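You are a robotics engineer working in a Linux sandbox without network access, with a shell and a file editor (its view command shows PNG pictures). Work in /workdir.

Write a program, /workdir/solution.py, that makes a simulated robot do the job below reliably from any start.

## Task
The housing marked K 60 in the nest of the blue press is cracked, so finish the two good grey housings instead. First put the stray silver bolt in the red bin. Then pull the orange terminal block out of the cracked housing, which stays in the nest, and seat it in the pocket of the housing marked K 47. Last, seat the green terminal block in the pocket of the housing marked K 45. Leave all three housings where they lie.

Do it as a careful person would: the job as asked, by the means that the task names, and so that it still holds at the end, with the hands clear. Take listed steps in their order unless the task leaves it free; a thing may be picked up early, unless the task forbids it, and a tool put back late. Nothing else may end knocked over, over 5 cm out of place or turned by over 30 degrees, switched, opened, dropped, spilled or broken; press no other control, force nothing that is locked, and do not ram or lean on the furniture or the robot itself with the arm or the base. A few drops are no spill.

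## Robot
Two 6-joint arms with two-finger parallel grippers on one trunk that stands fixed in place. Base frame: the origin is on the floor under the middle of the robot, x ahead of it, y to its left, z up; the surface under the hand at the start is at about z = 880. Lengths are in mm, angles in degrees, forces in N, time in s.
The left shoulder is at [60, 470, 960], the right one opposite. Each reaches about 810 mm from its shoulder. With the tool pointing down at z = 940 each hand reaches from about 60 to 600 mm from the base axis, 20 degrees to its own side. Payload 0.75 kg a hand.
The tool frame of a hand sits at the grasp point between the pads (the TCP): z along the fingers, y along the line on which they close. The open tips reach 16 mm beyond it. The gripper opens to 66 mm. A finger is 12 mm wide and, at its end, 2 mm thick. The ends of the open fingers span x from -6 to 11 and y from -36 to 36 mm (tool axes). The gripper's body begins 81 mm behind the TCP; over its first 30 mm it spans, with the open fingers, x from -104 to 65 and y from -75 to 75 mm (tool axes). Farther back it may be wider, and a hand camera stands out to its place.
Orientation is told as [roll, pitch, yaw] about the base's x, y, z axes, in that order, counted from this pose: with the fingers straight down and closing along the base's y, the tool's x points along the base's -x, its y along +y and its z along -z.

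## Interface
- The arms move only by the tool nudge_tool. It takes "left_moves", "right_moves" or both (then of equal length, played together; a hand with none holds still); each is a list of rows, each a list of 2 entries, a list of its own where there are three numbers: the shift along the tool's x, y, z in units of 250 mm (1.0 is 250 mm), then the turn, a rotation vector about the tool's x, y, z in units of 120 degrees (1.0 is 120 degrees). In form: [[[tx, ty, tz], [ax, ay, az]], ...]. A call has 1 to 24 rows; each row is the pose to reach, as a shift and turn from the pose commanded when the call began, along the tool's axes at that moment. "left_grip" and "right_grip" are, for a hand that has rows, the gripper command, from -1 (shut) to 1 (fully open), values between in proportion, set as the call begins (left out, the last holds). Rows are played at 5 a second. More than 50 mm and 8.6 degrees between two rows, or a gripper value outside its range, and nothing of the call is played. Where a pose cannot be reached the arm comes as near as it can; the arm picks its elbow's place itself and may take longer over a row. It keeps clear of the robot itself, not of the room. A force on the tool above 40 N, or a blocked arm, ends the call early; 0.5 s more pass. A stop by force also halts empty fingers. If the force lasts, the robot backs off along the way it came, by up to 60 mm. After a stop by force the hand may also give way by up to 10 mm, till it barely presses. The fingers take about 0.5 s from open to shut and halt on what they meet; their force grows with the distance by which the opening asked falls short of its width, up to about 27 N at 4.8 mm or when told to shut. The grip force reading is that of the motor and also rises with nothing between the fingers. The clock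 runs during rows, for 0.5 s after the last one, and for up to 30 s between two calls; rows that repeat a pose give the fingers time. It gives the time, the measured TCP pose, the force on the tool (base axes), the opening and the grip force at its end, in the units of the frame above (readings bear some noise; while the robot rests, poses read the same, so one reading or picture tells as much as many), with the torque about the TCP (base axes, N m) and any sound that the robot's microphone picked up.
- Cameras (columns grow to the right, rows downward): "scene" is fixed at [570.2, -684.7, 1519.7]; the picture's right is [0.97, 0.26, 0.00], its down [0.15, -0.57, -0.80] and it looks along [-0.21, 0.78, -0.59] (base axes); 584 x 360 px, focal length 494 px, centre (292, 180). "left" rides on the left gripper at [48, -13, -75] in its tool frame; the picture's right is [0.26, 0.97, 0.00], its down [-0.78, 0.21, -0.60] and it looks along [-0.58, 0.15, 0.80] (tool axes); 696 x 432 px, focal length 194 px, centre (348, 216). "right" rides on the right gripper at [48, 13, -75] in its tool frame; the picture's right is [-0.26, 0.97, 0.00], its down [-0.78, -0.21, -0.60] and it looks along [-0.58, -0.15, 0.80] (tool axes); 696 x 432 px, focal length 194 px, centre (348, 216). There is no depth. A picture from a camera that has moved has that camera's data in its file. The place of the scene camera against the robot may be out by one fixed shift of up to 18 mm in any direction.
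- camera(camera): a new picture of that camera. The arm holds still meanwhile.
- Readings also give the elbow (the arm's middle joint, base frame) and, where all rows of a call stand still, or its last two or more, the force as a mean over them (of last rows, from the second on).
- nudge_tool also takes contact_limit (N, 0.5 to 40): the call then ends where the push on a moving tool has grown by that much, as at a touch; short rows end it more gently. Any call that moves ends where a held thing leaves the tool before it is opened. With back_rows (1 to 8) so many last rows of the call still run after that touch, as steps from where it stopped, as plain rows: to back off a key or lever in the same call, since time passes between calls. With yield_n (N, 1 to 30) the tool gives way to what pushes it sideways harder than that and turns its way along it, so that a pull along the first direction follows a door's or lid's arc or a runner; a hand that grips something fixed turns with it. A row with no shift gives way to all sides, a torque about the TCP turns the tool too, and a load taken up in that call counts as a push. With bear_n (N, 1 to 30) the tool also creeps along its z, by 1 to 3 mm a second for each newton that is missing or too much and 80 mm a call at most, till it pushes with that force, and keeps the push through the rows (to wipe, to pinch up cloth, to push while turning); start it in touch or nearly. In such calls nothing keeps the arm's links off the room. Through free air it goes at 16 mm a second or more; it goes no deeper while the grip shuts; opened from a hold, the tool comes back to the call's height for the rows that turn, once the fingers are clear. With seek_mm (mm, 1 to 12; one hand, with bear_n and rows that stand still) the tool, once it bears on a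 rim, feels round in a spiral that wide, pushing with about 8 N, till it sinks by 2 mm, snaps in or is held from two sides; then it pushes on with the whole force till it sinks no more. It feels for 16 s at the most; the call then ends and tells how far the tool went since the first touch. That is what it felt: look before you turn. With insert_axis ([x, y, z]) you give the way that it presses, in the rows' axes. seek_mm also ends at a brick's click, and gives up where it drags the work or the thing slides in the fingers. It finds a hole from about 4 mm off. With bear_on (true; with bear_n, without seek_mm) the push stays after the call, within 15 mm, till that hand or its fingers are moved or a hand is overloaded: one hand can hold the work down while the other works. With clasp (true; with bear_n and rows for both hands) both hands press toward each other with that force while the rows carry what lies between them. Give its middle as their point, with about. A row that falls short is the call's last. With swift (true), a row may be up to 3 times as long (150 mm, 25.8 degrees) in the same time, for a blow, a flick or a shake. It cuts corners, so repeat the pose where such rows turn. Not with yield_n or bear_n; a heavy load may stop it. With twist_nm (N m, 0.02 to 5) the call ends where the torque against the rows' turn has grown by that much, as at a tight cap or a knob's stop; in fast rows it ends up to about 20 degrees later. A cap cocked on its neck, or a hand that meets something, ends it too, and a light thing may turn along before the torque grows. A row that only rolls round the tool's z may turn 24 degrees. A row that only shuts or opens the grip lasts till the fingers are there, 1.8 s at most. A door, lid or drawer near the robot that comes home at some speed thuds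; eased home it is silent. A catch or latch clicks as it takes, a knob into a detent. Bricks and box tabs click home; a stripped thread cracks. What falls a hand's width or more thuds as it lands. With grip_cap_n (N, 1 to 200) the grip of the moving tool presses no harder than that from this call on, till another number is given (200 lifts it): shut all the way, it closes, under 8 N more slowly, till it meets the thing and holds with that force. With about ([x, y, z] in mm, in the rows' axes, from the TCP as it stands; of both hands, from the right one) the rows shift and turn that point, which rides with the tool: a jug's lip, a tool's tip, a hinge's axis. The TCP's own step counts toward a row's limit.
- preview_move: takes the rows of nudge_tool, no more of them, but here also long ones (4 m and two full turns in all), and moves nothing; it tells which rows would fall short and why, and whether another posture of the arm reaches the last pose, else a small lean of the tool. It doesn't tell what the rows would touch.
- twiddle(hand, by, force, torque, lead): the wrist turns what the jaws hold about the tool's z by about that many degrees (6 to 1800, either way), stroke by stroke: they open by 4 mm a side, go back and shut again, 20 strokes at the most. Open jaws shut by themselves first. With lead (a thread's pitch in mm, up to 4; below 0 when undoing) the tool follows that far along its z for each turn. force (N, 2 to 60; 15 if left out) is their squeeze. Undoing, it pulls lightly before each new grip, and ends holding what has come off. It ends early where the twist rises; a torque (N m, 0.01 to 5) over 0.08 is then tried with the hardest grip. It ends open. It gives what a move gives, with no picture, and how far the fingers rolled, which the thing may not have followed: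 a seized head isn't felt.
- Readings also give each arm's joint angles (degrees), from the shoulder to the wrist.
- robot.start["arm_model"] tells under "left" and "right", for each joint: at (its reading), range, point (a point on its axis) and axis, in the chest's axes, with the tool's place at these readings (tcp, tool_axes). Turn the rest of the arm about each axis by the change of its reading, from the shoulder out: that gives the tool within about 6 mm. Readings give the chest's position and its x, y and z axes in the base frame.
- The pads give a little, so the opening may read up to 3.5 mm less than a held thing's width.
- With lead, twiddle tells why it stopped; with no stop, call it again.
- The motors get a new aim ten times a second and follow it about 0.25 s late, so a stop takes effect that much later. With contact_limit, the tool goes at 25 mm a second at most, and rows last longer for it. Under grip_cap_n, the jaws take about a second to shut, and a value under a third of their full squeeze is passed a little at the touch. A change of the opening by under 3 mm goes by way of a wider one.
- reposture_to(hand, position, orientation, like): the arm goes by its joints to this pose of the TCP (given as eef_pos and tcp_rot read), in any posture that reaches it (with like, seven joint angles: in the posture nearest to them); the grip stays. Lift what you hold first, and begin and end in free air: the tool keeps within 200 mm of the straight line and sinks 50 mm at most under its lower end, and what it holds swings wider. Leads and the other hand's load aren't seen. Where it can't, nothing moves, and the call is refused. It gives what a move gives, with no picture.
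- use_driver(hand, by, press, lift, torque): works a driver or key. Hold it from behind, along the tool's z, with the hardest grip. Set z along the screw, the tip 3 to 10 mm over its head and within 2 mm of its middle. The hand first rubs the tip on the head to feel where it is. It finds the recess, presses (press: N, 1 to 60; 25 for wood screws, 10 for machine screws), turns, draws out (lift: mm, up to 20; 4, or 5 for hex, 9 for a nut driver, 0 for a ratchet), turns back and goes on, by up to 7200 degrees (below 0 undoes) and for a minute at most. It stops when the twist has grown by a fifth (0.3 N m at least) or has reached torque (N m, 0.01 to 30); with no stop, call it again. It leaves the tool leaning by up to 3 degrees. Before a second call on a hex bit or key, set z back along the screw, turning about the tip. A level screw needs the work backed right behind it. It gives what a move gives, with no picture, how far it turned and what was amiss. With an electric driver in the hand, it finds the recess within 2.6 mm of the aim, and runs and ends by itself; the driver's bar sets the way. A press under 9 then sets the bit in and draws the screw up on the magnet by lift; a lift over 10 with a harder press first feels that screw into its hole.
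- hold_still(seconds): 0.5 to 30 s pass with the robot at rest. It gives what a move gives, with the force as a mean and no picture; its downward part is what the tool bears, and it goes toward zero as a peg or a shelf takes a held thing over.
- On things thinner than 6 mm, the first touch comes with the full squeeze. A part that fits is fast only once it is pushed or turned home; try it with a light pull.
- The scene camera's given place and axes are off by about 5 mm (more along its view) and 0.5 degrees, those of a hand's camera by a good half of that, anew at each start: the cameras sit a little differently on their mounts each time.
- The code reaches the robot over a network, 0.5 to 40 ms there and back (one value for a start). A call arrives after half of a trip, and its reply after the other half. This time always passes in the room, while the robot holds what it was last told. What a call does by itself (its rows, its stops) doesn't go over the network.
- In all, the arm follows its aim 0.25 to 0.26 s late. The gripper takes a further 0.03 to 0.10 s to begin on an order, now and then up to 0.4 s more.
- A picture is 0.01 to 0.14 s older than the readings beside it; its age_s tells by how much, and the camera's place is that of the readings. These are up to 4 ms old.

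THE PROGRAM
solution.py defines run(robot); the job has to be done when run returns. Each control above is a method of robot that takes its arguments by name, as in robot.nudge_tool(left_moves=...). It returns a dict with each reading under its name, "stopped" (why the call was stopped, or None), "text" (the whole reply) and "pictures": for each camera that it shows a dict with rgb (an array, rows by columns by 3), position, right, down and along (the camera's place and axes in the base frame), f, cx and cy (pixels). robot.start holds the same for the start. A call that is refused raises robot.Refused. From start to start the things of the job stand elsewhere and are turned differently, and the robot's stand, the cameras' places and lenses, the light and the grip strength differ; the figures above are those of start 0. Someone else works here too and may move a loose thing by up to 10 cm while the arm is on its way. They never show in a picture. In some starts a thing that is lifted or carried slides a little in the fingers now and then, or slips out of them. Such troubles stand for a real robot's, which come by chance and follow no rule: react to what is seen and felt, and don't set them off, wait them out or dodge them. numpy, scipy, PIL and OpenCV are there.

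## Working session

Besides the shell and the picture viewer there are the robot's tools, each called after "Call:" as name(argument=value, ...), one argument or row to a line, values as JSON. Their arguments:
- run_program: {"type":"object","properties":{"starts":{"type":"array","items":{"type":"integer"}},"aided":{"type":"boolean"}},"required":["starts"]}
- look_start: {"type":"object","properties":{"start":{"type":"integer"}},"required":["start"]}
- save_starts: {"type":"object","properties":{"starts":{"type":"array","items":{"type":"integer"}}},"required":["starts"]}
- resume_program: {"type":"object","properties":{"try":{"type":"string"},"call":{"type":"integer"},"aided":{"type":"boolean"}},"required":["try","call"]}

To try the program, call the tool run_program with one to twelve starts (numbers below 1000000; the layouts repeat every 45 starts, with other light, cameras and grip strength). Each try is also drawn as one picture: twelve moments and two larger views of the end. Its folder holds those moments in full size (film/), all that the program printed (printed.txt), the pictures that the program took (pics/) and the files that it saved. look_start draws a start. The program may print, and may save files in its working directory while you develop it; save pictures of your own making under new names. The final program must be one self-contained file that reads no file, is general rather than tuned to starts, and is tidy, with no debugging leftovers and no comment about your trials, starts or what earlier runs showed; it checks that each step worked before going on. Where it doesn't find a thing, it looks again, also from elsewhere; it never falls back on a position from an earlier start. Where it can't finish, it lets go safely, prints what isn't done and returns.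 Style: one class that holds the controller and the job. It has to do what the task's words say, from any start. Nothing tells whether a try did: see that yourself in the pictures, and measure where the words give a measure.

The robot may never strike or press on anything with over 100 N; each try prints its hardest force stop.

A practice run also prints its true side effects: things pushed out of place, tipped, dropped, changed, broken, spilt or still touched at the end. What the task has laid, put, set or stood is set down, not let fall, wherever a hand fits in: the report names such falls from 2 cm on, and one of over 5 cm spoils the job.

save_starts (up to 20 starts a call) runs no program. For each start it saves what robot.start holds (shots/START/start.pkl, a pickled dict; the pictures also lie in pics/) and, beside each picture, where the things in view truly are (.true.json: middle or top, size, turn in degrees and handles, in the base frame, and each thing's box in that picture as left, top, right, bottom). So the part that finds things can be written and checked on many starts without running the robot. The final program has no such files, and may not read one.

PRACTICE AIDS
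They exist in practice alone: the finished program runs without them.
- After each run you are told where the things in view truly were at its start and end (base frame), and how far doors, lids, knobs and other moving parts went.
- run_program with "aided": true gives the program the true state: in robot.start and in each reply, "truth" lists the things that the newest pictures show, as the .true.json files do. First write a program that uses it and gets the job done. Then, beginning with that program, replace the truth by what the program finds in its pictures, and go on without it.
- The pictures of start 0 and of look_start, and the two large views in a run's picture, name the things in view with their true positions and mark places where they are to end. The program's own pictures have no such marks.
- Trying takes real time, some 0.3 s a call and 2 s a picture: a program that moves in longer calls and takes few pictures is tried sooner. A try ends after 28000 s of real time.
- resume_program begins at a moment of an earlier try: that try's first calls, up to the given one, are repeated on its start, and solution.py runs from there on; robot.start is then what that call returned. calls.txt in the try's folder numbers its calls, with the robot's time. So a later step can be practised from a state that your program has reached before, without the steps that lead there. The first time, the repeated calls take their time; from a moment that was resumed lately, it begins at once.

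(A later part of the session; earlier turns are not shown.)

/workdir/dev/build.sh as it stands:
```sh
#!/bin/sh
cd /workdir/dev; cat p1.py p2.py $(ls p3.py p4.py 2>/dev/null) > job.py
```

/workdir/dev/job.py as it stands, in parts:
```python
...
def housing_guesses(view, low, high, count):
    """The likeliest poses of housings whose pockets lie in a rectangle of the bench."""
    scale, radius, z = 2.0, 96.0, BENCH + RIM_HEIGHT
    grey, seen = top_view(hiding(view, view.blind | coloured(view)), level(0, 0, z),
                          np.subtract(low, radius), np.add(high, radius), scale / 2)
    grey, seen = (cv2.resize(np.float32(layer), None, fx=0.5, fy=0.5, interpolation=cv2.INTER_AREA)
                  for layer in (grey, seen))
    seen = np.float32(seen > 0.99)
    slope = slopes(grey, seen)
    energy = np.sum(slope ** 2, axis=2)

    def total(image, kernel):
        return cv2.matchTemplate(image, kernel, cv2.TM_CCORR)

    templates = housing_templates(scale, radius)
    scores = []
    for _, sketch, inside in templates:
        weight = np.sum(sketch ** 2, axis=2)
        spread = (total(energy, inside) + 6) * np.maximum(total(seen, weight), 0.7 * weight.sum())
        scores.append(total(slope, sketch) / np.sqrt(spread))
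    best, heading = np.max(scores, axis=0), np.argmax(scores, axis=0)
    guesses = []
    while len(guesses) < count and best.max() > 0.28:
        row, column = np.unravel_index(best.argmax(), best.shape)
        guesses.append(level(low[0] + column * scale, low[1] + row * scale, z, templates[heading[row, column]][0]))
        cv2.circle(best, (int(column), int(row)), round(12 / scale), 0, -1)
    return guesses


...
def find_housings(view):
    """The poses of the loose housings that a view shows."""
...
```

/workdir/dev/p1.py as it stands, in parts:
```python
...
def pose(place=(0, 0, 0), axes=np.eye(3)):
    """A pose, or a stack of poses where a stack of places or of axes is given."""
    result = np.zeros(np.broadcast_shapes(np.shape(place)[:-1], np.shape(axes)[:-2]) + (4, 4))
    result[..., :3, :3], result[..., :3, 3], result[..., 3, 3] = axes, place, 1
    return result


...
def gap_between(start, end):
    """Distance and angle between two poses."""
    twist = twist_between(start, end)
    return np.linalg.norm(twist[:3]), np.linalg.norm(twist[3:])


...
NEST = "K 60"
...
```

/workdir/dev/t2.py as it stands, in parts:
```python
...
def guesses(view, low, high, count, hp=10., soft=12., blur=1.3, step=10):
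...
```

```bash
cd /workdir; sed -n 1,420p dev/p4.py
```

```text
# --------------------------------------------------------------------------------------- job

class Job:
    """The controller and the job. A RuntimeError is a setback: the step is then taken up again."""

    HOVER = 95.0

    def __init__(self, robot):
        self.robot, self.state = robot, robot.start
        chest = np.array(robot.start["chest position"])
        self.shoulder = {hand: chest + robot.start["arm_model"][hand]["point"][1] for hand in HANDS}
        self.aim = {hand: self.reading(hand) for hand in HANDS}
        # How far each joint ends from its aim after it has turned up (first row) or down.
        self.play = {hand: np.array([[-0.15, 0.2, -0.1, -0.1, 0.0, -0.2], [0.15, 2.3, 0.55, 0.1, 0.2, 0.2]])
                     for hand in HANDS}
        self.bias = {hand: np.zeros(6) for hand in HANDS}
        self.mount = {hand: self.find_mount(hand) for hand in HANDS}
        self.hand = None
        self.things = {}
        self.held = None
        self.bin_shift = np.zeros(3)

    # ------------------------------------------------------------------------------- moving

    def reading(self, hand):
        axes = Rotation.from_euler("xyz", self.state[hand + "_tcp_rot"], degrees=True).as_matrix()
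        return pose(self.state[hand + "_eef_pos"], axes @ FINGERS_DOWN)

    def tool(self):
        """The working hand's pose: its reading, corrected by what its camera has shown."""
        return nudged(self.reading(self.hand), self.bias[self.hand])

    def opening(self):
        return self.state[self.hand + "_opening"]

    def send(self, aims, **options):
        hand, rows = self.hand, []
        for aim in aims:
            rows += list(line_between(rows[-1] if rows else self.aim[hand], aim, 48, 8.4))
        for first in range(0, len(rows), 24):
            steps = inverse(self.aim[hand]) @ rows[first:first + 24]
            moves = [[(step[:3, 3] / 250).tolist(), (turn_of(step[:3, :3]) / 120).tolist()] for step in steps]
            self.state = self.robot.nudge_tool(**{hand + "_moves": moves}, **options)
            stopped = self.state["stopped"]
            self.aim[hand] = self.reading(hand) if stopped else self.aim[hand] @ steps[-1]
            if stopped:
                self.state = self.robot.hold_still(seconds=0.5)
            if self.held and self.opening() < 0.4 * self.held.width - 2:
                name, self.held = self.held.name, None
                self.things[name] = level(*self.tool()[:2, 3], BENCH + 10)
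                raise RuntimeError(f"{name}: slipped out of the fingers")
            if stopped:
                raise RuntimeError(stopped)

    def grip(self, opening, rows=2):
        self.send([self.aim[self.hand]] * rows, **{self.hand + "_grip": min(1, 2 * opening / FULL_OPENING - 1)})

    def follow(self, path):
        """Plays a path of poses, leading each joint by the play that its friction gives it."""
        hand, shoulder = self.hand, self.shoulder[self.hand]
        joints = arm_joints(shoulder, np.vstack([[self.reading(hand)], nudged(np.array(path), -self.bias[hand])]))
        if np.ptp(joints[:, 1]) < 0.3:
            joints = sparing_shoulder(shoulder, joints)
        way = np.clip(np.diff(joints, axis=0) * len(path) / 0.1, -1, 1)
        rising, falling = self.play[hand]
        lag = (rising + falling) / 2 + np.vstack([way[0], way]) * (rising - falling) / 2
        aims = arm_links(shoulder, joints - lag)[2]
        self.send([*aims, aims[-1]])
        miss = np.clip(arm_joints(shoulder, self.reading(hand)) - joints[-1], -0.6, 0.6)
        for joint in np.flatnonzero(np.abs(way[-1, :3]) == 1):
            self.play[hand][int(way[-1, joint] < 0), joint] += 0.3 * miss[joint]

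    def move(self, goal, step=15):
        self.follow(line_between(self.tool(), goal, step))

    def press(self, goal):
        """A slow move that may end in contact, and so tells nothing about the joints' play."""
        play = self.play[self.hand].copy()
        self.move(goal, 4)
        self.play[self.hand] = play

    def above(self, hand, tools, height):
        """Poses on the way out from tool poses: straight up at first, then also back."""
        shift = height * UP - 0.8 * max(0, height - 25) * tools[..., :3, 2] * (1, 1, 0)
        wrist = tools[..., :3, 3] - HAND_LENGTH * tools[..., :3, 2] - self.shoulder[hand]
        before, after = (np.linalg.norm(span, axis=-1, keepdims=True) for span in (wrist + 20 * UP, wrist + shift))
        overreach = np.maximum(after - np.maximum(before, 585), 0)
        return shifted(tools, shift - 1.2 * overreach * unit((wrist + shift) * (1, 1, 0)))

    def rise(self, height):
        self.follow([self.above(self.hand, self.tool(), h) for h in np.linspace(0, height, 2 + int(height / 15))[1:]])

    def travel(self, goal):
        """Goes to a pose in free air by the lowest way that keeps clear of everything."""
        hand, shoulder, start = self.hand, self.shoulder[self.hand], self.tool()
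        points = self.body(hand, self.opening())
        ways = []
        for cruise in BENCH + np.arange(35 if self.held else 105, 230, 20):
            lifts = [max(0, cruise - apply(end, points)[:, 2].min()) for end in (start, goal)]
            up, down = ([self.above(hand, end, h) for h in np.linspace(0, lift, 1 + int(np.ceil(lift / 20)))]
                        for end, lift in zip((start, goal), lifts))
            across = swing_between(shoulder, up[-1], down[-1])
            way = np.array([*up, *across, *down[::-1]])
            gaps = self.clearance(apply(way, points)).min(axis=1)
            leaving, arriving = (np.abs(apply(way, points) - apply(way[end], points)).max(axis=(1, 2)) for end in (0, -1))
            wanted = np.minimum(30, np.minimum(gaps[0] + leaving / 5, gaps[-1] + arriving / 5) - 4)
            ways.append((np.max(wanted - gaps), gaps.min(), way))
            if ways[-1][0] <= 0:
                break
        shortfall, gap, way = min(ways, key=lambda option: option[0])
        if shortfall > 5 and gap < 8:
            raise RuntimeError("no free way")
        self.follow(way[1:])

    def park(self):
        if self.hand:
            if self.tool()[2, 3] < BENCH + 80:
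                self.rise(40)
            self.travel(pointing(self.shoulder[self.hand] + (250, 0, 150), 0, 0))
            self.hand = None

    def work_with(self, hand):
        if hand != self.hand:
            self.park()
            self.hand = hand

    # ----------------------------------------------------------------------------- planning

    def body(self, hand, opening):
        points = hand_points(hand, opening)
        return np.vstack([points, self.load()]) if self.held else points

    def load(self):
        return apply(self.held.pose, lattice(*SOLIDS[self.held.name][-1], 14))

    def clearance(self, points, skip=(), things=None):
        """How far points are from the bench and from the things on it."""
        gaps = np.full(points.shape[:-1], 999.0) if "bench" in skip else points[..., 2] - BENCH
        for name, frame in (things or self.things).items():
            if name not in skip:
                gaps = np.minimum(gaps, distance_from(points, frame, SOLIDS[name]))
        return gaps

    def inland(self, places):
        """How far places are from the bench's edge."""
        return -distance_from(places, self.things["press"], [BENCH_TOP])

    def strain(self, hand, tools, openings, skip=(), things=None):
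        """What speaks against each tool pose and the way out from it: joint limits and lack of room."""
        stages = np.array([self.above(hand, tools, height) for height in (0, 20, 55, self.HOVER)])
        joints = arm_joints(self.shoulder[hand], stages)
        spare = joint_room(joints).min(axis=0)
        possible = (spare > 0) & (np.ptp(joints, axis=0).max(axis=1) < 90)
        costs = np.where(possible, 3 * np.maximum(1 - spare / 12, 0) ** 2, np.inf)
        openings = np.broadcast_to(openings, costs.shape)
        for opening in np.unique(openings[possible]):
            chosen = possible & (openings == opening)
            points = hand_points(hand, opening)
            behind_tips = FINGERTIP[2] - points[:, 2]
            places = apply(stages[:, chosen], points)
            gaps = np.minimum(self.clearance(places, (*skip, "bench"), things),
                              np.where(behind_tips > 20, places[..., 2] - BENCH, 99))
            room = (gaps / np.minimum(2 + behind_tips / 10, 13)).min(axis=(0, 2))
            costs[chosen] += np.where(room > 0.1, 4 * np.maximum(1.5 - room, 0) ** 2, np.inf)
        return costs

    def best_grasp(self, name, grasps, sequel, skip=()):
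        """The cheapest hand and grip for a thing; sequel gives the costs of what follows the grip."""
        options = []
        for hand in HANDS:
            tools = self.things[name] @ grasps.poses
            costs = grasps.costs + self.strain(hand, tools, grasps.openings, skip)
            possible = np.isfinite(costs)
            if possible.any():
                costs[possible] += sequel(hand, grasps.poses[possible])
            if hand == self.hand:
                costs -= 0.7 * np.exp(-np.abs(tools - self.tool())[:, :3, :3].max(axis=(1, 2)))
            best = costs.argmin()
            options.append(SimpleNamespace(hand=hand, pose=grasps.poses[best], opening=grasps.openings[best],
                                           cost=costs[best]))
        return min(options, key=lambda option: option.cost)

    def viewpoints(self, place, count):
        """The nearer hand, and poses from which its camera sees a place from different sides."""
        hand = min(HANDS, key=lambda hand: np.linalg.norm(place - self.shoulder[hand]) - 40 * (hand == self.hand))
        heading, tilt = combinations(range(0, 360, 15), (0, 15, 30, 45, -15, -30, -45))
        tools = self.above(hand, pointing(place, heading, tilt), max(60, BENCH + 115 - place[2]))
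        joints = arm_joints(self.shoulder[hand], tools)
        gaps = self.clearance(apply(tools, hand_points(hand, FULL_OPENING))).min(axis=1)
        eyes = (tools @ self.mount[hand])[:, :3, 3]
        hidden = self.clearance(np.linspace(eyes, place, 40)[:-8], ["bench"]).min(axis=0) < 4
        costs = np.where((joint_room(joints) > 0) & (gaps > 22),
                         np.abs(tilt) / 20 + np.abs(joints[:, 5]) / 120 + 10 * hidden, np.inf)
        chosen = []
        while len(chosen) < count and np.isfinite(costs.min()):
            chosen.append(costs.argmin())
            costs[np.linalg.norm(eyes - eyes[chosen[-1]], axis=1) < 60] = np.inf
        return hand, tools[chosen]

    # ------------------------------------------------------------------------------- seeing

    def find_mount(self, hand):
        """Where the camera truly sits on the hand, from the fingers' outline in its picture."""
        picture = self.robot.start["pictures"][hand]
        view = make_view(picture, inverse(self.reading(hand)) @ camera_pose(picture))
        view.rgb = np.minimum(view.rgb, 120)
        edges = finger_edges(self.state[hand + "_opening"])
        fits = [fit_edges(view, level(x, y, 0), edges, (12, 8, 5, 3, 2, 2), (3, 3, 3, 0.3, 0.3, 0.3),
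                          expected=np.eye(4)) for x, y in ((0, 0), (3, 3), (3, -3), (-3, 3), (-3, -3))]
        return inverse(max(fits, key=lambda fit: fit.marks).pose) @ view.camera

    def look(self):
        picture = self.robot.camera(camera=self.hand)["pictures"][self.hand]
        view = make_view(picture, self.tool() @ self.mount[self.hand])
        view.blind = silhouette(view, finger_solids(self.tool(), self.opening()), 3)
        return view

    def look_at_scene(self):
        picture = self.robot.camera(camera="scene")["pictures"]["scene"]
        return make_view(picture, camera_pose(picture))

    def look_around(self, place, count):
        """Views of a place from up to count sides, each taken only when it is asked for."""
        hand, tools = self.viewpoints(place, count)
        for tool in tools:
            self.work_with(hand)
            self.travel(tool)
            if self.opening() < 45:
                self.grip(FULL_OPENING)
            yield self.look()

    def search_places(self, near):
        places = [np.array([x, y, BENCH + 15]) for x in (330, 520) for y in (-330, -160, 0, 160, 330)]
        return sorted(places, key=lambda place: np.linalg.norm(place - near))

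    def level_on(self, view, frame, height, top=np.eye(3)):
        """Corrects the hand's pose, and a view's, by a thing in it that lies flat at a known height."""
        tool, upward = self.tool(), frame[:3, :3] @ top[2]
        turned = nudged(tool, np.r_[0, 0, 0, unit(np.cross(upward, UP)) * angle_between(upward, UP)])
        change = turned @ inverse(tool)
        change = raised(change, height - (change @ frame)[2, 3])
        self.bias[self.hand] = twist_between(self.reading(self.hand), change @ tool)
        view.camera = change @ view.camera
        return change @ frame

    def spot_housing(self, view, near, reach):
        """The pose of a loose housing within reach mm of where it was, or None."""
        grey = hiding(view, view.blind | coloured(view))
        fit = fit_edges(grey, near, HOUSING_EDGES, (5, 3, 2, 2), (3, 3, 3, 0.7, 0.7, 1.5))
        if (fit.share < 0.65 or fit.marks < 12) and reach:
            guesses = [near] + housing_guesses(view, near[:2, 3] - reach, near[:2, 3] + reach, 3)
            fits = [fit_housing(grey, guess) for guess in guesses]
            fit = max(fits, key=lambda fit: min(fit.marks, 60) - gap_between(near, fit.pose)[0] / 10)
        return self.level_on(view, fit.pose, BENCH + RIM_HEIGHT) if fit.share > 0.55 and fit.marks > 12 else None

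    def see_housing(self, view, name, reach=15):
        frame = self.spot_housing(view, self.things[name], reach)
        if frame is None or read_label(view, frame) not in (name, None):
            return False
        self.things[name] = frame
        return True

    def see_bin(self, view):
        """Updates the bin's pose where enough of it shows."""
        fit = fit_bin(view, self.things["bin"], (10, 10, 0.5, 0.3, 0.3, 3))
        red = np.mean(colour_mask(view, "red") & ~view.blind)
        if (fit.share < 0.6 or fit.cover < 0.6) and red > 0.04 and (frame := find_bin(view)) is not None:
            fit = fit_bin(view, frame, (10, 10, 0.5, 0.3, 0.3, 3))
        seen = fit.share > 0.6 and fit.cover > 0.6 and fit.count >= 15
        if seen:
            self.things["bin"] = level(*fit.pose[:2, 3], BENCH, yaw_of(fit.pose))
        return seen

    def see_nest(self, view):
        """Updates the press and the cracked housing with the orange block in it."""
        edges, tint, frame = np.vstack([NEST_EDGES, SEATED_EDGES]), COLOURS["orange"][3], self.things[NEST]
        if view.camera[2, 3] - frame[2, 3] > 55:
            fit = fit_housing(view, frame, edges, tint)
            for blob in colour_blobs(view, "orange", frame[2, 3] + 8)[:3]:
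                if fit.share < 0.55 and np.linalg.norm(blob.place - frame[:3, 3]) < 70:
                    fit = fit_housing(view, level(*blob.place[:2], frame[2, 3], yaw_of(frame)), edges, tint)
        else:
            fit = fit_edges(view, slide_onto_edges(view, [frame], edges, 4, tint), edges, (4, 3, 2, 2),
                            (1.5, 1.5, 1.5, 0.1, 0.1, 0.1), tint, frame)
        if fit.share < 0.45 or fit.count < 40:
            return False
        self.things["press"] = self.things[NEST] = self.level_on(view, fit.pose, BENCH + NEST_RIM_HEIGHT)
        self.things["orange"] = self.things[NEST] @ SEATED
        return True

    def see_block(self, view, colour, afresh=False):
        """Updates a loose block's pose; afresh, it may lie anywhere in the view and on any side."""
        near = self.things[colour]
        fit = fit_block(view, colour, near, (4, 4, 4, 1.5, 1.5, 3))
        if afresh or not fit.sure:
            blobs = [blob for blob in colour_blobs(view, colour, BENCH + 14) if on_bench(blob.place)
                     and 15 < blob.width < 75 and np.linalg.norm(blob.place - near[:3, 3]) < 200]
            if not blobs:
                return False
            fit = find_block(view, colour, blobs[0])
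            if not fit.sure:
                self.things[colour] = level(*blobs[0].place)
                return False
        top = max(resting_axes(), key=lambda axes: (fit.pose[:3, :3] @ axes.T)[2, 2])
        flat = angle_between(fit.pose[:3, :3] @ top[2], UP) < 8
        foot = np.r_[fit.pose[:2, 3], BENCH + 2]
        if flat and self.clearance(foot, (colour, "bench")) > 8:
            fit.pose = self.level_on(view, fit.pose, BENCH + np.abs(top[2]) @ BLOCK_HALF, top)
        self.things[colour] = fit.pose
        return True

    def see_held_block(self, view):
        """Measures how the block sits in the fingers, and hides it in the view."""
        colour, bare = self.held.name, hiding(view, np.zeros_like(view.blind))
        expected = self.tool() @ self.held.pose
        fit = fit_block(bare, colour, expected, (3, 3, 3, 4, 4, 4))
        if not fit.sure:
            near = silhouette(view, [apply(expected, 1.6 * BLOCK_CORNERS)]) & colour_mask(view, colour)
            turns = combinations((0, 12, -12), range(-45, 46, 15), (0, 12, -12, 24, -24)).T @ self.tool()[:3, :3].T
            guesses = nudged(expected, np.c_[0 * turns, turns])
            fit = match_block(bare, colour, near, guesses, (5, 5, 5, 8, 8, 8)) if near.any() else fit
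        if fit.sure:
            self.held.pose = inverse(self.tool()) @ fit.pose
        view.blind |= silhouette(view, [apply(self.tool() @ self.held.pose, BLOCK_CORNERS)], 3)
        return fit.sure

    def see_bolt(self, view):
        """Checks that the bolt still lies where it did, and corrects its place."""
        self.see_near_housing(view, self.things["bolt"][:3, 3])
        lie, shine = refine_bolt([view], bolt_lie(self.things["bolt"]), np.array([2, 2, 0.2, 2, 1]))
        if shine > 0.3:
            self.things["bolt"] = bolt_pose(lie)
        return shine > 0.3

    def see_near_housing(self, view, place):
        name = min(HOUSINGS, key=lambda name: np.linalg.norm(self.things[name][:3, 3] - place))
        near = np.linalg.norm(self.things[name][:3, 3] - place) < 200
        return name if near and self.see_housing(view, name, 120) else None

    # ------------------------------------------------------------------------------ finding

    def note_layout(self, view):
        """Notes the press, the bin and the green block where they are still unknown."""
        if "press" not in self.things and (frame := find_press(view)) is not None:
            self.things.update({"press": frame, NEST: frame, "orange": frame @ SEATED})
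        if "bin" not in self.things and (frame := find_bin(view)) is not None:
            self.things["bin"] = frame
        if "green" not in self.things and (place := block_place(view, "green")) is not None:
            self.things["green"] = level(*place)

    def name_housing(self, guess):
        """Reads the label of a housing that was seen from afar; gives how far off that sight was."""
        for view in self.look_around(apply(guess, (25, 0, 0)), 3):
            frame = self.spot_housing(view, guess, 120)
            if frame is not None and (name := read_label(view, frame)):
                self.things[name] = frame
                return frame[:3, 3] - guess[:3, 3]
        return None

    def survey(self):
        wanted = {"press", "bin", "green", *HOUSINGS}
        first = self.look_at_scene()
        self.note_layout(first)
        for hand in HANDS:
            self.work_with(hand)
        self.park()
        second = self.look_at_scene()
        self.note_layout(second)
        guesses = find_housings(first)
        guesses += [new for new in find_housings(second) if all(gap_between(new, old)[0] > 40 for old in guesses)]
        misses = [self.name_housing(guess) for guess in sorted(guesses, key=lambda guess: -guess[1, 3])]
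        misses = [miss for miss in misses if miss is not None and np.linalg.norm(miss) < 45]
        for name in self.things.keys() - set(HOUSINGS) if misses else ():
            self.things[name] = shifted(self.things[name], np.mean(misses, axis=0))
        for place in self.search_places(self.shoulder["right"]):
            if wanted <= self.things.keys():
                return True
            for view in self.look_around(place + 70 * UP, 2):
                self.note_layout(view)
                for guess in find_housings(view):
                    if all(gap_between(guess, frame)[0] > 40 for frame in self.things.values()):
                        self.name_housing(guess)
        raise RuntimeError("not found: " + ", ".join(sorted(wanted - self.things.keys())))

    def find_loose_block(self, colour):
        """Looks where the block was, then where the scene camera shows it, then all over the bench."""
        def inspect(place):
            self.things[colour] = level(*place)
            for view in self.look_around(place, 2):
                if self.see_block(view, colour, afresh=True):
                    self.see_bin(view)
                    return True
            return False

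        def inspect_twice(place):
            return inspect(place) or (np.any(self.things[colour][:3, 3] != place) and inspect(self.things[colour][:3, 3]))

        last = self.things[colour][:3, 3]
        if inspect_twice(last):
            return
        self.park()
        shown = block_place(self.look_at_scene(), colour)
        if not any(map(inspect_twice, ([] if shown is None else [shown]) + self.search_places(last))):
            raise RuntimeError(f"the {colour} block is not to be seen")

    def find_stray_bolt(self):
        """Looks from three sides where the bolt was, then round the housings, then all over the bench."""
        places = [self.things[name][:3, 3] for name in ("bolt", *HOUSINGS) if name in self.things]
        for place in places + self.search_places(places[0]):
            for _ in range(3):
                views, anchors = [], []
                for view in self.look_around(place, 3):
                    name = self.see_near_housing(view, place)
                    self.see_bin(view)
                    press = silhouette(view, [apply(self.things["press"], corners(*box)) for box in PRESS_BOXES], 5)
                    views.append(hiding(view, view.blind | press))
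                    anchors.append((name, self.things.get(name)))
                for view, (name, frame) in zip(views, anchors):
```

```bash
cd /workdir; sed -n '421,$p' dev/p4.py; cat runs/012_start8/trace.txt
```

```text
                    if name and gap_between(frame, self.things[name])[0] < 12:
                        view.camera = self.things[name] @ inverse(frame) @ view.camera
                lie, shine = find_bolt(views)
                if lie is None or max(glint(view, lie[None])[0] for view in views) < 0.55:
                    break
                if shine > 0.5 and np.linalg.norm(lie[:2] - place[:2]) < 75:
                    self.things["bolt"] = bolt_pose(lie)
                    return
                place = lie[:3]
        raise RuntimeError("the bolt is not to be seen")

    # ----------------------------------------------------------------------------- handling

    def pick(self, name, grasps_for, sequel, see, skip):
        """Plans a grip, steers into it by the camera, and closes the fingers."""
        for _ in range(4):
            grasps = grasps_for(self.things[name])
            grasp = self.best_grasp(name, grasps, sequel, skip)
            if name != "bin":
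                unhindered = self.best_grasp(name, grasps, sequel, (*skip, "bin"))
                if grasp.cost > unhindered.cost + 3 and self.make_room(name, unhindered, grasp.cost, skip):
                    continue
            if np.isinf(grasp.cost):
                raise RuntimeError(f"{name}: no hand can get a grip")
            self.work_with(grasp.hand)
            hover = self.above(self.hand, self.things[name] @ grasp.pose, self.HOVER - 15)
            if np.all(np.less(gap_between(self.tool(), hover), (35, 14))):
                break
            self.travel(hover)
            self.track(name, see, 60)
        else:
            raise RuntimeError(f"{name}: no settled plan for a grip")
        self.grip(grasp.opening)
        for height in (50, 25, 10, 0, 0, 0):
            self.move(self.above(self.hand, self.things[name] @ grasp.pose, height), 15 if height else 5)
            self.track(name, see, 12)
            if gap_between(self.tool(), self.things[name] @ grasp.pose)[0] < 1.5:
                break
        self.grip(0, rows=4)
        if self.opening() < (0.3 if name == "bin" else 5):
            self.grip(grasp.opening)
            raise RuntimeError(f"{name}: the fingers closed on nothing")
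        self.held = SimpleNamespace(name=name, pose=inverse(self.tool()) @ self.things.pop(name), width=self.opening())

    def track(self, name, see, tolerance):
        before, view = self.things[name], self.look()
        if not see(view) or gap_between(before, self.things[name])[0] > tolerance:
            raise RuntimeError(f"{name}: not where it was")
        if name != "bin":
            self.see_bin(view)

    def release(self, spare):
        held, self.held = self.held, None
        self.things[held.name] = self.tool() @ held.pose
        self.grip(self.opening() + spare, rows=3)

    def lay_down(self, goal):
        self.move(self.above(self.hand, goal, 25))
        self.move(raised(goal, 8), 8)
        self.press(raised(goal, -1))
        self.release(14)
        self.rise(self.HOVER - 15)

    def bin_can_slide(self, shift):
        outline = apply(self.things["bin"], lattice((-95, -95, 5), (95, 95, 15), 10))
        gaps = self.clearance(outline + np.linspace(0 * shift, shift, 10)[:, None], ("bin", "bench")).min(axis=1)
        inland = self.inland(self.things["bin"][:3, 3] + np.array([0 * shift, shift]))
        return gaps.min() >= min(12, gaps[0] - 1) and inland[1] >= min(70, inland[0])

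    def make_room(self, name, grasp, hindered_cost, skip):
        """Slides the bin out of the way of a grip, if that helps."""
        tool = (self.things[name] @ grasp.pose)[None]
        free_cost = self.strain(grasp.hand, tool, grasp.opening, (*skip, "bin"))[0]
        options = []
        for heading, distance in product(np.arange(0, 360, 22.5), (25, 45, 65, 90)):
            shift = about("z", heading)[:, 0] * distance
            if self.bin_can_slide(shift):
                things = {**self.things, "bin": shifted(self.things["bin"], shift)}
                strain = self.strain(grasp.hand, tool, grasp.opening, skip, things)[0] - free_cost
                options.append((grasp.cost + 2 * strain + distance / 60, shift))
        cost, shift = min(options, key=lambda option: option[0], default=(np.inf, None))
        helps = cost < hindered_cost and distance_from(tool[0, :3, 3], self.things["bin"], [BIN_BOX]) > 0
        if helps:
            self.slide_bin(shift)
        return helps

    def slide_bin(self, shift):
        def sequel(hand, grasps):
            return self.strain(hand, shifted(self.things["bin"], shift) @ grasps, 40, ["bin"])

        self.pick("bin", bin_grasps, sequel, lambda view: self.see_bin(view) or self.tool()[2, 3] < BENCH + 135, ())
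        start = self.tool()
        try:
            self.move(shifted(start, shift + 3 * UP), 8)
        finally:
            self.bin_shift += (self.tool() - start)[:3, 3] * (1, 1, 0)
            self.release(30)
        self.rise(60)
        self.see_bin(self.look())

    def seating_costs(self, hand, grasps, housing, skip=()):
        """What speaks against seating a block that is gripped so, without changing the grip."""
        tools = self.things[housing] @ SEATED @ grasps
        tips, eyes = apply(grasps, [FINGERTIP])[:, 0], (grasps @ self.mount[hand])[:, :3, 3]
        fitting = (tips[:, 2] > 0.5) & (eyes[:, 2] > 48) & (grasps[:, 2, 2] < -0.68)
        costs = np.full(len(grasps), np.inf)
        if fitting.any():
            openings = np.where(np.abs(grasps[fitting, 0, 1]) > 0.7, 43, 33)
            costs[fitting] = self.strain(hand, tools[fitting], openings, (housing, *skip))
        return costs + np.maximum(75 - eyes[:, 2], 0) / 15

    def pick_block(self, colour, housing, in_nest=False):
        def sequel(hand, grasps):
            return np.minimum(self.seating_costs(hand, grasps, housing, [colour]),
                              4 + set_down_costs(inverse(grasps)).min(axis=1))

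        if in_nest:
            self.pick(colour, lambda block: block_grasps(block, (0, 4, -4), 8.5), sequel, self.see_nest, (colour, NEST))
        else:
            self.pick(colour, lambda block: block_grasps(block, (0, 10, -10, 22, -22), 10), sequel,
                      lambda view: self.see_block(view, colour), (colour,))

    def set_down(self, near):
        """Puts what the hand holds on a free part of the bench, within easy reach of a shoulder."""
        spots = combinations(range(270, 640, 25), range(-450, 451, 25), [BENCH + 10]).T
        gaps = np.minimum(self.clearance(spots, ["bench"]), self.inland(spots) - 15)
        spot_costs = (np.linalg.norm(spots - self.tool()[:3, 3], axis=1) / 150 + np.maximum(75 - gaps, 0) / 12
                      + np.maximum(np.linalg.norm(spots - near, axis=1) - 470, 0) / 40)
        tilt_costs = set_down_costs(self.held.pose)
        spot, heading, tilt = np.int32(combinations(np.flatnonzero(gaps > 40), range(0, 360, 15), np.argsort(tilt_costs)[:3]))
        tools = lowered_onto(pointing(spots[spot], heading, SET_DOWN_TILTS[tilt]), self.load(), BENCH)
        joints = arm_joints(self.shoulder[self.hand], tools)
        effort = np.abs(joints - arm_joints(self.shoulder[self.hand], self.tool())).max(axis=1) / 150
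        costs = np.where(joint_room(joints) > 5, spot_costs[spot] + tilt_costs[tilt] + effort, np.inf)
        likely = np.argsort(costs)[:600]
        costs = costs[likely] + self.strain(self.hand, tools[likely], self.opening() + 14)
        if np.isinf(costs.min()):
            raise RuntimeError("no free place on the bench")
        goal = tools[likely[costs.argmin()]]
        self.travel(self.above(self.hand, goal, 40))
        self.lay_down(goal)

    def misfit(self, housing, reach=0):
        """The held block's shift and turn from its seat, in the housing's axes."""
        view = self.look()
        if not (self.see_held_block(view) and self.see_housing(view, housing, reach)):
            raise RuntimeError(f"{housing}: block and pocket are not both in sight")
        return twist_between(SEATED, inverse(self.things[housing]) @ self.tool() @ self.held.pose)

    def insert(self, housing):
        def over_seat(height):
            return self.things[housing] @ raised(SEATED, height) @ inverse(self.held.pose)

        for _ in range(3):
            before = self.things[housing]
            self.travel(self.above(self.hand, over_seat(0), 55))
            self.misfit(housing, 130)
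            if gap_between(before, self.things[housing])[0] < 20:
                break
        self.move(over_seat(28))
        self.misfit(housing, 15)
        for _ in range(4):
            for _ in range(6):
                self.move(over_seat(POCKET_DEPTH + 4), 6)
                miss = self.misfit(housing)
                if np.abs(miss[:2]).max() < 0.7 and np.abs(miss[3:]).max() < 1.2:
                    break
            for height in (POCKET_DEPTH - 3, POCKET_DEPTH - 6):
                self.press(over_seat(height))
                miss = self.misfit(housing)
            if miss[2] < POCKET_DEPTH - 2:
                break
        else:
            raise RuntimeError(f"{housing}: the block does not enter the pocket")
        for beyond in (0, 3, 6, 9):
            self.press(over_seat(-beyond))
            if self.misfit(housing)[2] < 1.2:
                break
        self.release(6)
        self.move(raised(self.tool(), 20), 7)
        self.rise(30)

    def is_seated(self, view, colour, housing):
        if not self.see_housing(view, housing, 120):
            return False
        seat = self.things[housing]
        fit = fit_edges(view, seat, SEATED_EDGES, (6, 4, 3, 2, 2), (1, 1, 4, 3, 3, 2), COLOURS[colour][3])
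        miss = twist_between(seat, fit.pose)
        return fit.share > 0.55 and np.abs(miss[:3]).max() < 2.2 and np.abs(miss[3:]).max() < 5

    # -------------------------------------------------------------------------------- steps

    def bolt_is_binned(self):
        return distance_from(self.things["bolt"][:3, 3] + 10 * UP, self.things["bin"], [BIN_BOX]) < -6

    def bin_bolt(self):
        if not self.held:
            self.find_stray_bolt()
            if self.bolt_is_binned():
                return True
            self.pick("bolt", bolt_grasps, lambda hand, grasps: 0, self.see_bolt, ("bolt",))
            self.rise(self.HOVER)
        for _ in range(3):
            before, goal = self.things["bin"], self.place_in_bin()
            self.travel(self.above(self.hand, goal, self.HOVER + 15))
            if not self.see_bin(self.look()) and (frame := find_bin(self.look_at_scene())) is not None:
                self.things["bin"] = frame
            if gap_between(before, self.things["bin"])[0] < 25:
                break
        goal = self.place_in_bin()
        self.travel(self.above(self.hand, goal, self.HOVER))
        self.lay_down(goal)
        lie, shine = refine_bolt([self.look()], bolt_lie(self.things["bolt"]), np.array([10, 10, 3, 15, 10]))
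        self.things["bolt"] = bolt_pose(lie)
        return shine > 0.4 and self.bolt_is_binned()

    def place_in_bin(self):
        x, y, heading, tilt = combinations((0, 20, -20, 40, -40), (0, 20, -20, 40, -40), range(0, 360, 30), range(-30, 46, 15))
        tools = lowered_onto(self.things["bin"] @ pointing(np.c_[x, y, 0 * x], heading, tilt), self.load(), BENCH + BIN_FLOOR + 2)
        bolts = tools @ self.held.pose
        turning = np.abs(tools - self.tool())[:, :3, :3].max(axis=(1, 2))
        costs = (self.strain(self.hand, tools, self.opening() + 14) + (x * x + y * y) / 1000
                 + (bolts[:, 2, 3] - BENCH) / 6 + turning)
        if np.isinf(costs.min()):
            raise RuntimeError("the bin is out of reach")
        return tools[costs.argmin()]

    def pull_orange(self):
        if "orange" not in self.things or gap_between(self.things["orange"], self.things[NEST] @ SEATED)[0] > 5:
            return True
        for view in self.look_around(self.things[NEST][:3, 3] - 60 * self.things[NEST][:3, 1], 3):
            if self.see_nest(view):
                self.see_bin(view)
                break
        self.pick_block("orange", "K 47", in_nest=True)
        self.move(raised(self.tool(), 22), 4)
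        self.rise(12)
        view = self.look()
        self.see_held_block(view)
        fit = fit_housing(view, self.things[NEST], NEST_EDGES)
        self.note = (fit.share, fit.count, twist_between(self.things[NEST], fit.pose))
        return True

    def seat(self, colour, housing):
        """Takes the block one stage nearer to its seat, and tells whether it is seated."""
        if not self.held:
            if gap_between(self.things[colour], self.things[housing])[0] < 10:
                if any(self.is_seated(view, colour, housing) for view in self.look_around(self.things[housing][:3, 3], 2)):
                    return True
            self.find_loose_block(colour)
            self.pick_block(colour, housing)
            self.rise(30)
            self.see_held_block(self.look())
        if self.seating_costs(self.hand, inverse(self.held.pose)[None], housing)[0] > 9:
            self.set_down(min(self.shoulder.values(), key=lambda at: np.linalg.norm(at - self.things[housing][:3, 3])))
            return False
        self.insert(housing)
        return self.is_seated(self.look(), colour, housing)

    def return_bin(self):
        for share in (1, 0.8, 0.6):
            if np.linalg.norm(self.bin_shift) > 20 and self.bin_can_slide(-share * self.bin_shift):
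                self.slide_bin(-share * self.bin_shift)
        return np.linalg.norm(self.bin_shift) < 40

    def attempt(self, step, tries):
        for _ in range(tries):
            try:
                if step():
                    return True
            except (RuntimeError, self.robot.Refused) as setback:
                print("Setback:", setback)
                with suppress(RuntimeError):
                    if self.hand and self.tool()[2, 3] < BENCH + 110:
                        self.rise(35)
        return False

    def clear_hands(self):
        if self.held:
            self.set_down(self.shoulder[self.hand])
        self.park()
        return True

    def run(self):
        steps = [("finding the things on the bench", self.survey, 2),
                 ("putting the bolt in the red bin", self.bin_bolt, 8),
                 ("pulling the orange block out of K 60", self.pull_orange, 6),
                 ("seating the orange block in K 47", lambda: self.seat("orange", "K 47"), 12),
                 ("seating the green block in K 45", lambda: self.seat("green", "K 45"), 12)]
        while steps and self.attempt(*steps[0][1:]):
            steps.pop(0)
        if self.held:
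            self.attempt(self.clear_hands, 3)
        for step in (("sliding the bin back", self.return_bin, 3), ("clearing the hands", self.clear_hands, 3)):
            if not self.attempt(*step[1:]):
                steps.append(step)
        print("Not done: " + "; ".join(step[0] for step in steps) if steps else "The job is done.")


def run(robot):
    Job(robot).run()
  0  > survey  t=0
  1   > park  t=0
  1   > park  t=0
  3    travel <313 470 1126.1 y180 t180> err [-4.9  3.2  3.7] q [  2  -9  86  -1 102   2] bias [0. 0. 0.]
  3   > park  t=6
  5    travel <313 -470 1126.1 y180 t180> err [-3.5 -3.   6. ] q [ -2  -9  85   1 102  -2] bias [0. 0. 0.]
  6   > park  t=12
  7   travel <408 146 1011.0 y135 t180> err [ 0.3 -0.5  8.5] q [-43  34  54   0  90   2] bias [0. 0. 0.]
  8   name_housing <392 169 900.0 y-55 t0> -> [-13.   5.   0.]
  8   > park  t=20
  9    travel <313 470 1126.1 y180 t180> err [-1.8  2.7  5.3] q [ -1  -9  86   2 101  -1] bias [ 2.  -3.3  0.7]
 10   travel <616 -139 1008.4 y-150 t135> err [-1.3  1.3  4.8] q [31 42 54  0 39  1] bias [0. 0. 0.]
 12   travel <609 -115 1008.4 y180 t135> err [-1.7  1.   4.9] q [ 41  51  39 -33  57  51] bias [0. 0. 0.]
 15   travel <605 -115 1004.2 y-0 t135> err [-0.4  2.2 -1.2] q [  41   51   40  -34   57 -128] bias [0. 0. 0.]
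 16   name_housing <658 -90 900.0 y-90 t0> -> None
 17   travel <438 -280 1011.0 y-150 t180> err [-0.8  1.6  5. ] q [27 23 72  1 84 -4] bias [0. 0. 0.]
 18   name_housing <435 -256 900.0 y-90 t0> -> [-16.3  -0.4   0. ]
 18  > bin_bolt  t=46
 18   > find_stray_bolt  t=46
 19    travel <422 -255 1011.0 y-150 t180> err [1.1 0.8 2.4] q [30 23 72  2 84  0] bias [ 0.3 -1.3  0.1]
 20    see_housing True <418 -258 900.0 y-94 t0> [0.83 259 111]
 20    see_bin True <368 -57 880.0 y51 t0> [0.75 24 0]
 21    travel <417 -254 1011.0 y-60 t180> err [-0.8  1.2  4.1] q [ 31  22  74   2  83 -90] bias [-0.1 -1.3 -0.1]
 22    see_housing True <417 -257 900.0 y-94 t0> [0.88 272 97]
 22    see_bin True <366 -56 880.0 y50 t0> [0.72 103 0]
 24    travel <420 -259 1011.0 y120 t180> err [0.1 0.9 4.2] q [30 22 73  1 84 89] bias [-0.  -0.9 -0.2]
 25    see_housing True <418 -258 900.0 y-94 t0> [0.78 243 107]
 25    see_bin False <366 -56 880.0 y50 t0> [0.83 15 0]
 25    find_bolt  -> ([ 427.6 -206.4  893.9   54.1  -12.6],0.56)
 25   > pick bolt (bolt) t=59
Traceback (most recent call last):
  File "/workdir/dev/tracer.py", line 57, in run
    try: J.run()
         ~~~~~^^
  File "/workdir/dev/job.py", line 1613, in run
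    while steps and self.attempt(*steps[0][1:]):
                    ~~~~~~~~~~~~^^^^^^^^^^^^^^^
  File "/workdir/dev/job.py", line 1592, in attempt
    if step():
       ~~~~^^
  File "/workdir/dev/tracer.py", line 32, in g
    try: o=f(*a,**k)
           ~^^^^^^^^
  File "/workdir/dev/job.py", line 1524, in bin_bolt
    self.pick("bolt", bolt_grasps, lambda hand, grasps: 0, self.see_bolt, ("bolt",))
    ~~~~~~~~~^^^^^^^^^^^^^^^^^^^^^^^^^^^^^^^^^^^^^^^^^^^^^^^^^^^^^^^^^^^^^^^^^^^^^^^
  File "/workdir/dev/tracer.py", line 32, in g
    try: o=f(*a,**k)
           ~^^^^^^^^
  File "/workdir/dev/job.py", line 1341, in pick
    grasp = self.best_grasp(name, grasps, sequel, skip)
  File "/workdir/dev/tracer.py", line 32, in g
    try: o=f(*a,**k)
           ~^^^^^^^^
  File "/workdir/dev/job.py", line 1077, in best_grasp
    costs = grasps.costs + self.strain(hand, tools, grasps.openings, skip)
                           ~~~~~~~~~~~^^^^^^^^^^^^^^^^^^^^^^^^^^^^^^^^^^^^
  File "/workdir/dev/job.py", line 1056, in strain
    joints = arm_joints(self.shoulder[hand], stages)
  File "/workdir/dev/job.py", line 787, in arm_joints
    hand = about("y", -lean - bend) @ about("z", -waist) @ tool[..., :3, :3]
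           ~~~~~^^^^^^^^^^^^^^^^^^^
  File "/workdir/dev/job.py", line 767, in about
    return spin(np.multiply.outer(angles, np.eye(3)["xyz".index(axis)]))
  File "/workdir/dev/job.py", line 25, in spin
    return Rotation.from_rotvec(np.asarray(vector, float), degrees=True).as_matrix()
           ~~~~~~~~~~~~~~~~~~~~^^^^^^^^^^^^^^^^^^^^^^^^^^^^^^^^^^^^^^^^^
  File "scipy/spatial/transform/_rotation.pyx", line 1280, in scipy.spatial.transform._rotation.Rotation.from_rotvec
ValueError: Expected `rot_vec` to have shape (3,) or (N, 3), got (4, 980, 3)
 25  cpu 9 
```

```bash
cd /workdir/dev; python - <<'E'
import re
s=open('p1.py').read()
s=s.replace('''    return Rotation.from_rotvec(np.asarray(vector, float), degrees=True).as_matrix()
''','''    """The rotation matrix for a rotation vector, or for each of a stack."""
    matrices = Rotation.from_rotvec(np.reshape(vector, (-1, 3)), degrees=True).as_matrix()
    return matrices.reshape(np.shape(vector) + (3,))
''')
open('p1.py','w').write(s)
s=open('p4.py').read()
s=s.replace('''        guesses = find_housings(first)
        guesses += [new for new in find_housings(second) if all(gap_between(new, old)[0] > 40 for old in guesses)]
''','''        guesses = []
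        for new in find_housings(first) + find_housings(second):
            if all(gap_between(new, old)[0] > 60 for old in guesses + [self.things.get(NEST, pose())]):
                guesses.append(new)
''')
open('p4.py','w').write(s)
E
sh build.sh; wc -l p?.py job.py; grep -n "press\|K 60" ../shots/8/pics/*scene.true.json | head
```

```text
   254 p1.py
   501 p2.py
   150 p3.py
   723 p4.py
  1628 job.py
  3256 total
1:{"time_s": 0.0, "things": [{"name": "bolt", "centre": [424.0, -210.0, 899.0], "size": [58.0, 20.0, 17.0], "yaw": -118.0, "tilt": 64, "foot_top_z": [876.0, 922.0], "box": [192, 222, 210, 245]}, {"name": "red reject bin", "centre": [355.0, -64.0, 920.0], "size": [190.0, 190.0, 80.0], "yaw": 144.0, "tilt": 0, "foot_top_z": [880.0, 960.0], "box": [213, 170, 332, 278]}, {"name": "terminal block", "centre": [658.0, -78.0, 931.0], "size": [37.0, 27.0, 26.0], "yaw": -90.0, "tilt": 0, "foot_top_z": [918.0, 944.0], "box": [187, 322, 214, 347]}, {"name": "K 47 pocket", "top": [418.0, -259.0, 888.0], "size": [39.0, 29.0], "yaw": -90.0}, {"name": "terminal block", "centre": [524.0, 159.0, 893.0], "size": [37.0, 27.0, 26.0], "yaw": 9.0, "tilt": 0, "foot_top_z": [880.0, 906.0], "box": [344, 308, 361, 334]}, {"name": "K 45 pocket", "top": [375.0, 171.0, 888.0], "size": [39.0, 29.0], "yaw": -55.0}, {"name": "switch housing", "centre": [397.0, 160.0, 892.0], "size": [110.0, 80.0, 24.0], "yaw": -55.0, "tilt": 0, "foot_top_z": [880.0, 904.0], "box": [335, 249, 398, 294]}, {"name": "switch housing", "centre": [430.0, -281.0, 892.0], "size": [110.0, 80.0, 24.0], "yaw": -90.0, "tilt": 0, "foot_top_z": [880.0, 904.0], "box": [141, 213, 197, 251]}, {"name": "press lever", "centre": [679.0, -82.0, 1196.0], "handles": [[656.0, -82.0, 1262.0]], "moves": "turns", "axis": [0.0, -1.0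, 0.0], "pivot": [714.0, -95.0, 1097.0], "now": -0.0, "shut_open": [0.0, 70.0], "box": [144, 148, 174, 321]}, {"name": "press ram", "centre": [684.0, -127.0, 1074.0], "moves": "slides", "axis": [0.0, 0.0, -1.0], "now": -0.0, "shut_open": [-1.0, 52.0], "box": [117, 226, 169, 330]}]}
```

Call:
run_program(
  starts=[8],
)

```text
start 8: the program ran to its end; ended at 1113 s after 1456 calls; force stops 0; side effects: none; picture: runs/013_start8/film.png
truly, at the start (base frame, mm): bolt middle [424.0, -210.0, 899.0], turned -118.0 degrees; red reject bin middle [355.0, -64.0, 920.0], turned 144.0 degrees; terminal block middle [658.0, -78.0, 931.0], turned -90.0 degrees; K 47 pocket top [418.0, -259.0, 888.0], turned -90.0 degrees; terminal block middle [524.0, 159.0, 893.0], turned 9.0 degrees; K 45 pocket top [375.0, 171.0, 888.0], turned -55.0 degrees; switch housing middle [397.0, 160.0, 892.0], turned -55.0 degrees; switch housing middle [430.0, -281.0, 892.0], turned -90.0 degrees; press lever middle [679.0, -82.0, 1196.0], turned to -0.0 degrees (shut 0.0, open 70.0); press ram middle [684.0, -127.0, 1074.0], slid to -0.0 (shut -1.0, open 52.0)
truly, at the end (base frame, mm): bolt middle [352.0, -63.0, 892.0], turned -152.0 degrees; red reject bin middle [358.0, -63.0, 920.0], turned 145.0 degrees; terminal block middle [435.0, -242.0, 901.0], turned -92.0 degrees; K 47 pocket top [434.0, -242.0, 888.0], turned -92.0 degrees; terminal block middle [317.0, 194.0, 893.0], turned -42.0 degrees; K 45 pocket top [398.0, 147.0, 888.0], turned -55.0 degrees; switch housing middle [445.0, -265.0, 892.0], turned -92.0 degrees; test fixture clamp middle [638.0, -563.0, 1064.0], turned to 0.0 degrees (shut 90.0, open 0.0); test fixture tilting table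 middle [693.0, -537.0, 1010.0], turned to 0.0 degrees (shut 0.0, open 65.0); switch housing middle [421.0, 136.0, 892.0], turned -55.0 degrees
truly, parts that move: press lever turns from 0 (shut) to 70 (open) degrees: -0 at the start, -0 to -0 on the way, -0 at the end; press ram slides from -1 (shut) to 52 (open) mm: -0 at the start, -0 to -0 on the way, -0 at the end; test fixture clamp turns from 90 (shut) to 0 (open) degrees: 0 at the start, 0 to 0 on the way, 0 at the end; test fixture tilting table turns from 0 (shut) to 65 (open) degrees: 0 at the start, 0 to 0 on the way, 0 at the end; marking die slides from 0 (shut) to 11 (open) mm: -0 at the start, -0 to -0 on the way, -0 at the end; test fixture clamp spindle slides from 0 (shut) to 8 (open) mm: 0 at the start, 0 to 0 on the way, 0 at the end
Setback: K 47: the block does not enter the pocket
Setback: K 47: the block does not enter the pocket
Setback: K 47: the block does not enter the pocket
Setback: K 47: block and pocket are not both in sight
Setback: K 47: the block does not enter the pocket
Setback: orange: slipped out of the fingers
Setback: K 47: the block does not enter the pocket
Setback: K 47: the block does not enter the pocket
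Setback: K 47: the block does not enter the pocket
Setback: K 45: the block does not enter the pocket
Setback: K 45: the block does not enter the pocket
Setback: K 45: the block does not enter the pocket
Setback: K 45: the block does not enter the pocket
Setback: K 45: the block does not enter the pocket
Setback: K 45: the block does not enter the pocket
Setback: K 45: block and pocket are not both in sight
Setback: K 45: the block does not enter the pocket
Setback: K 45: the block does not enter the pocket
Setback: K 45: the block does not enter the pocket
Setback: K 45: the block does not enter the pocket
Not done: seating the green block in K 45
```

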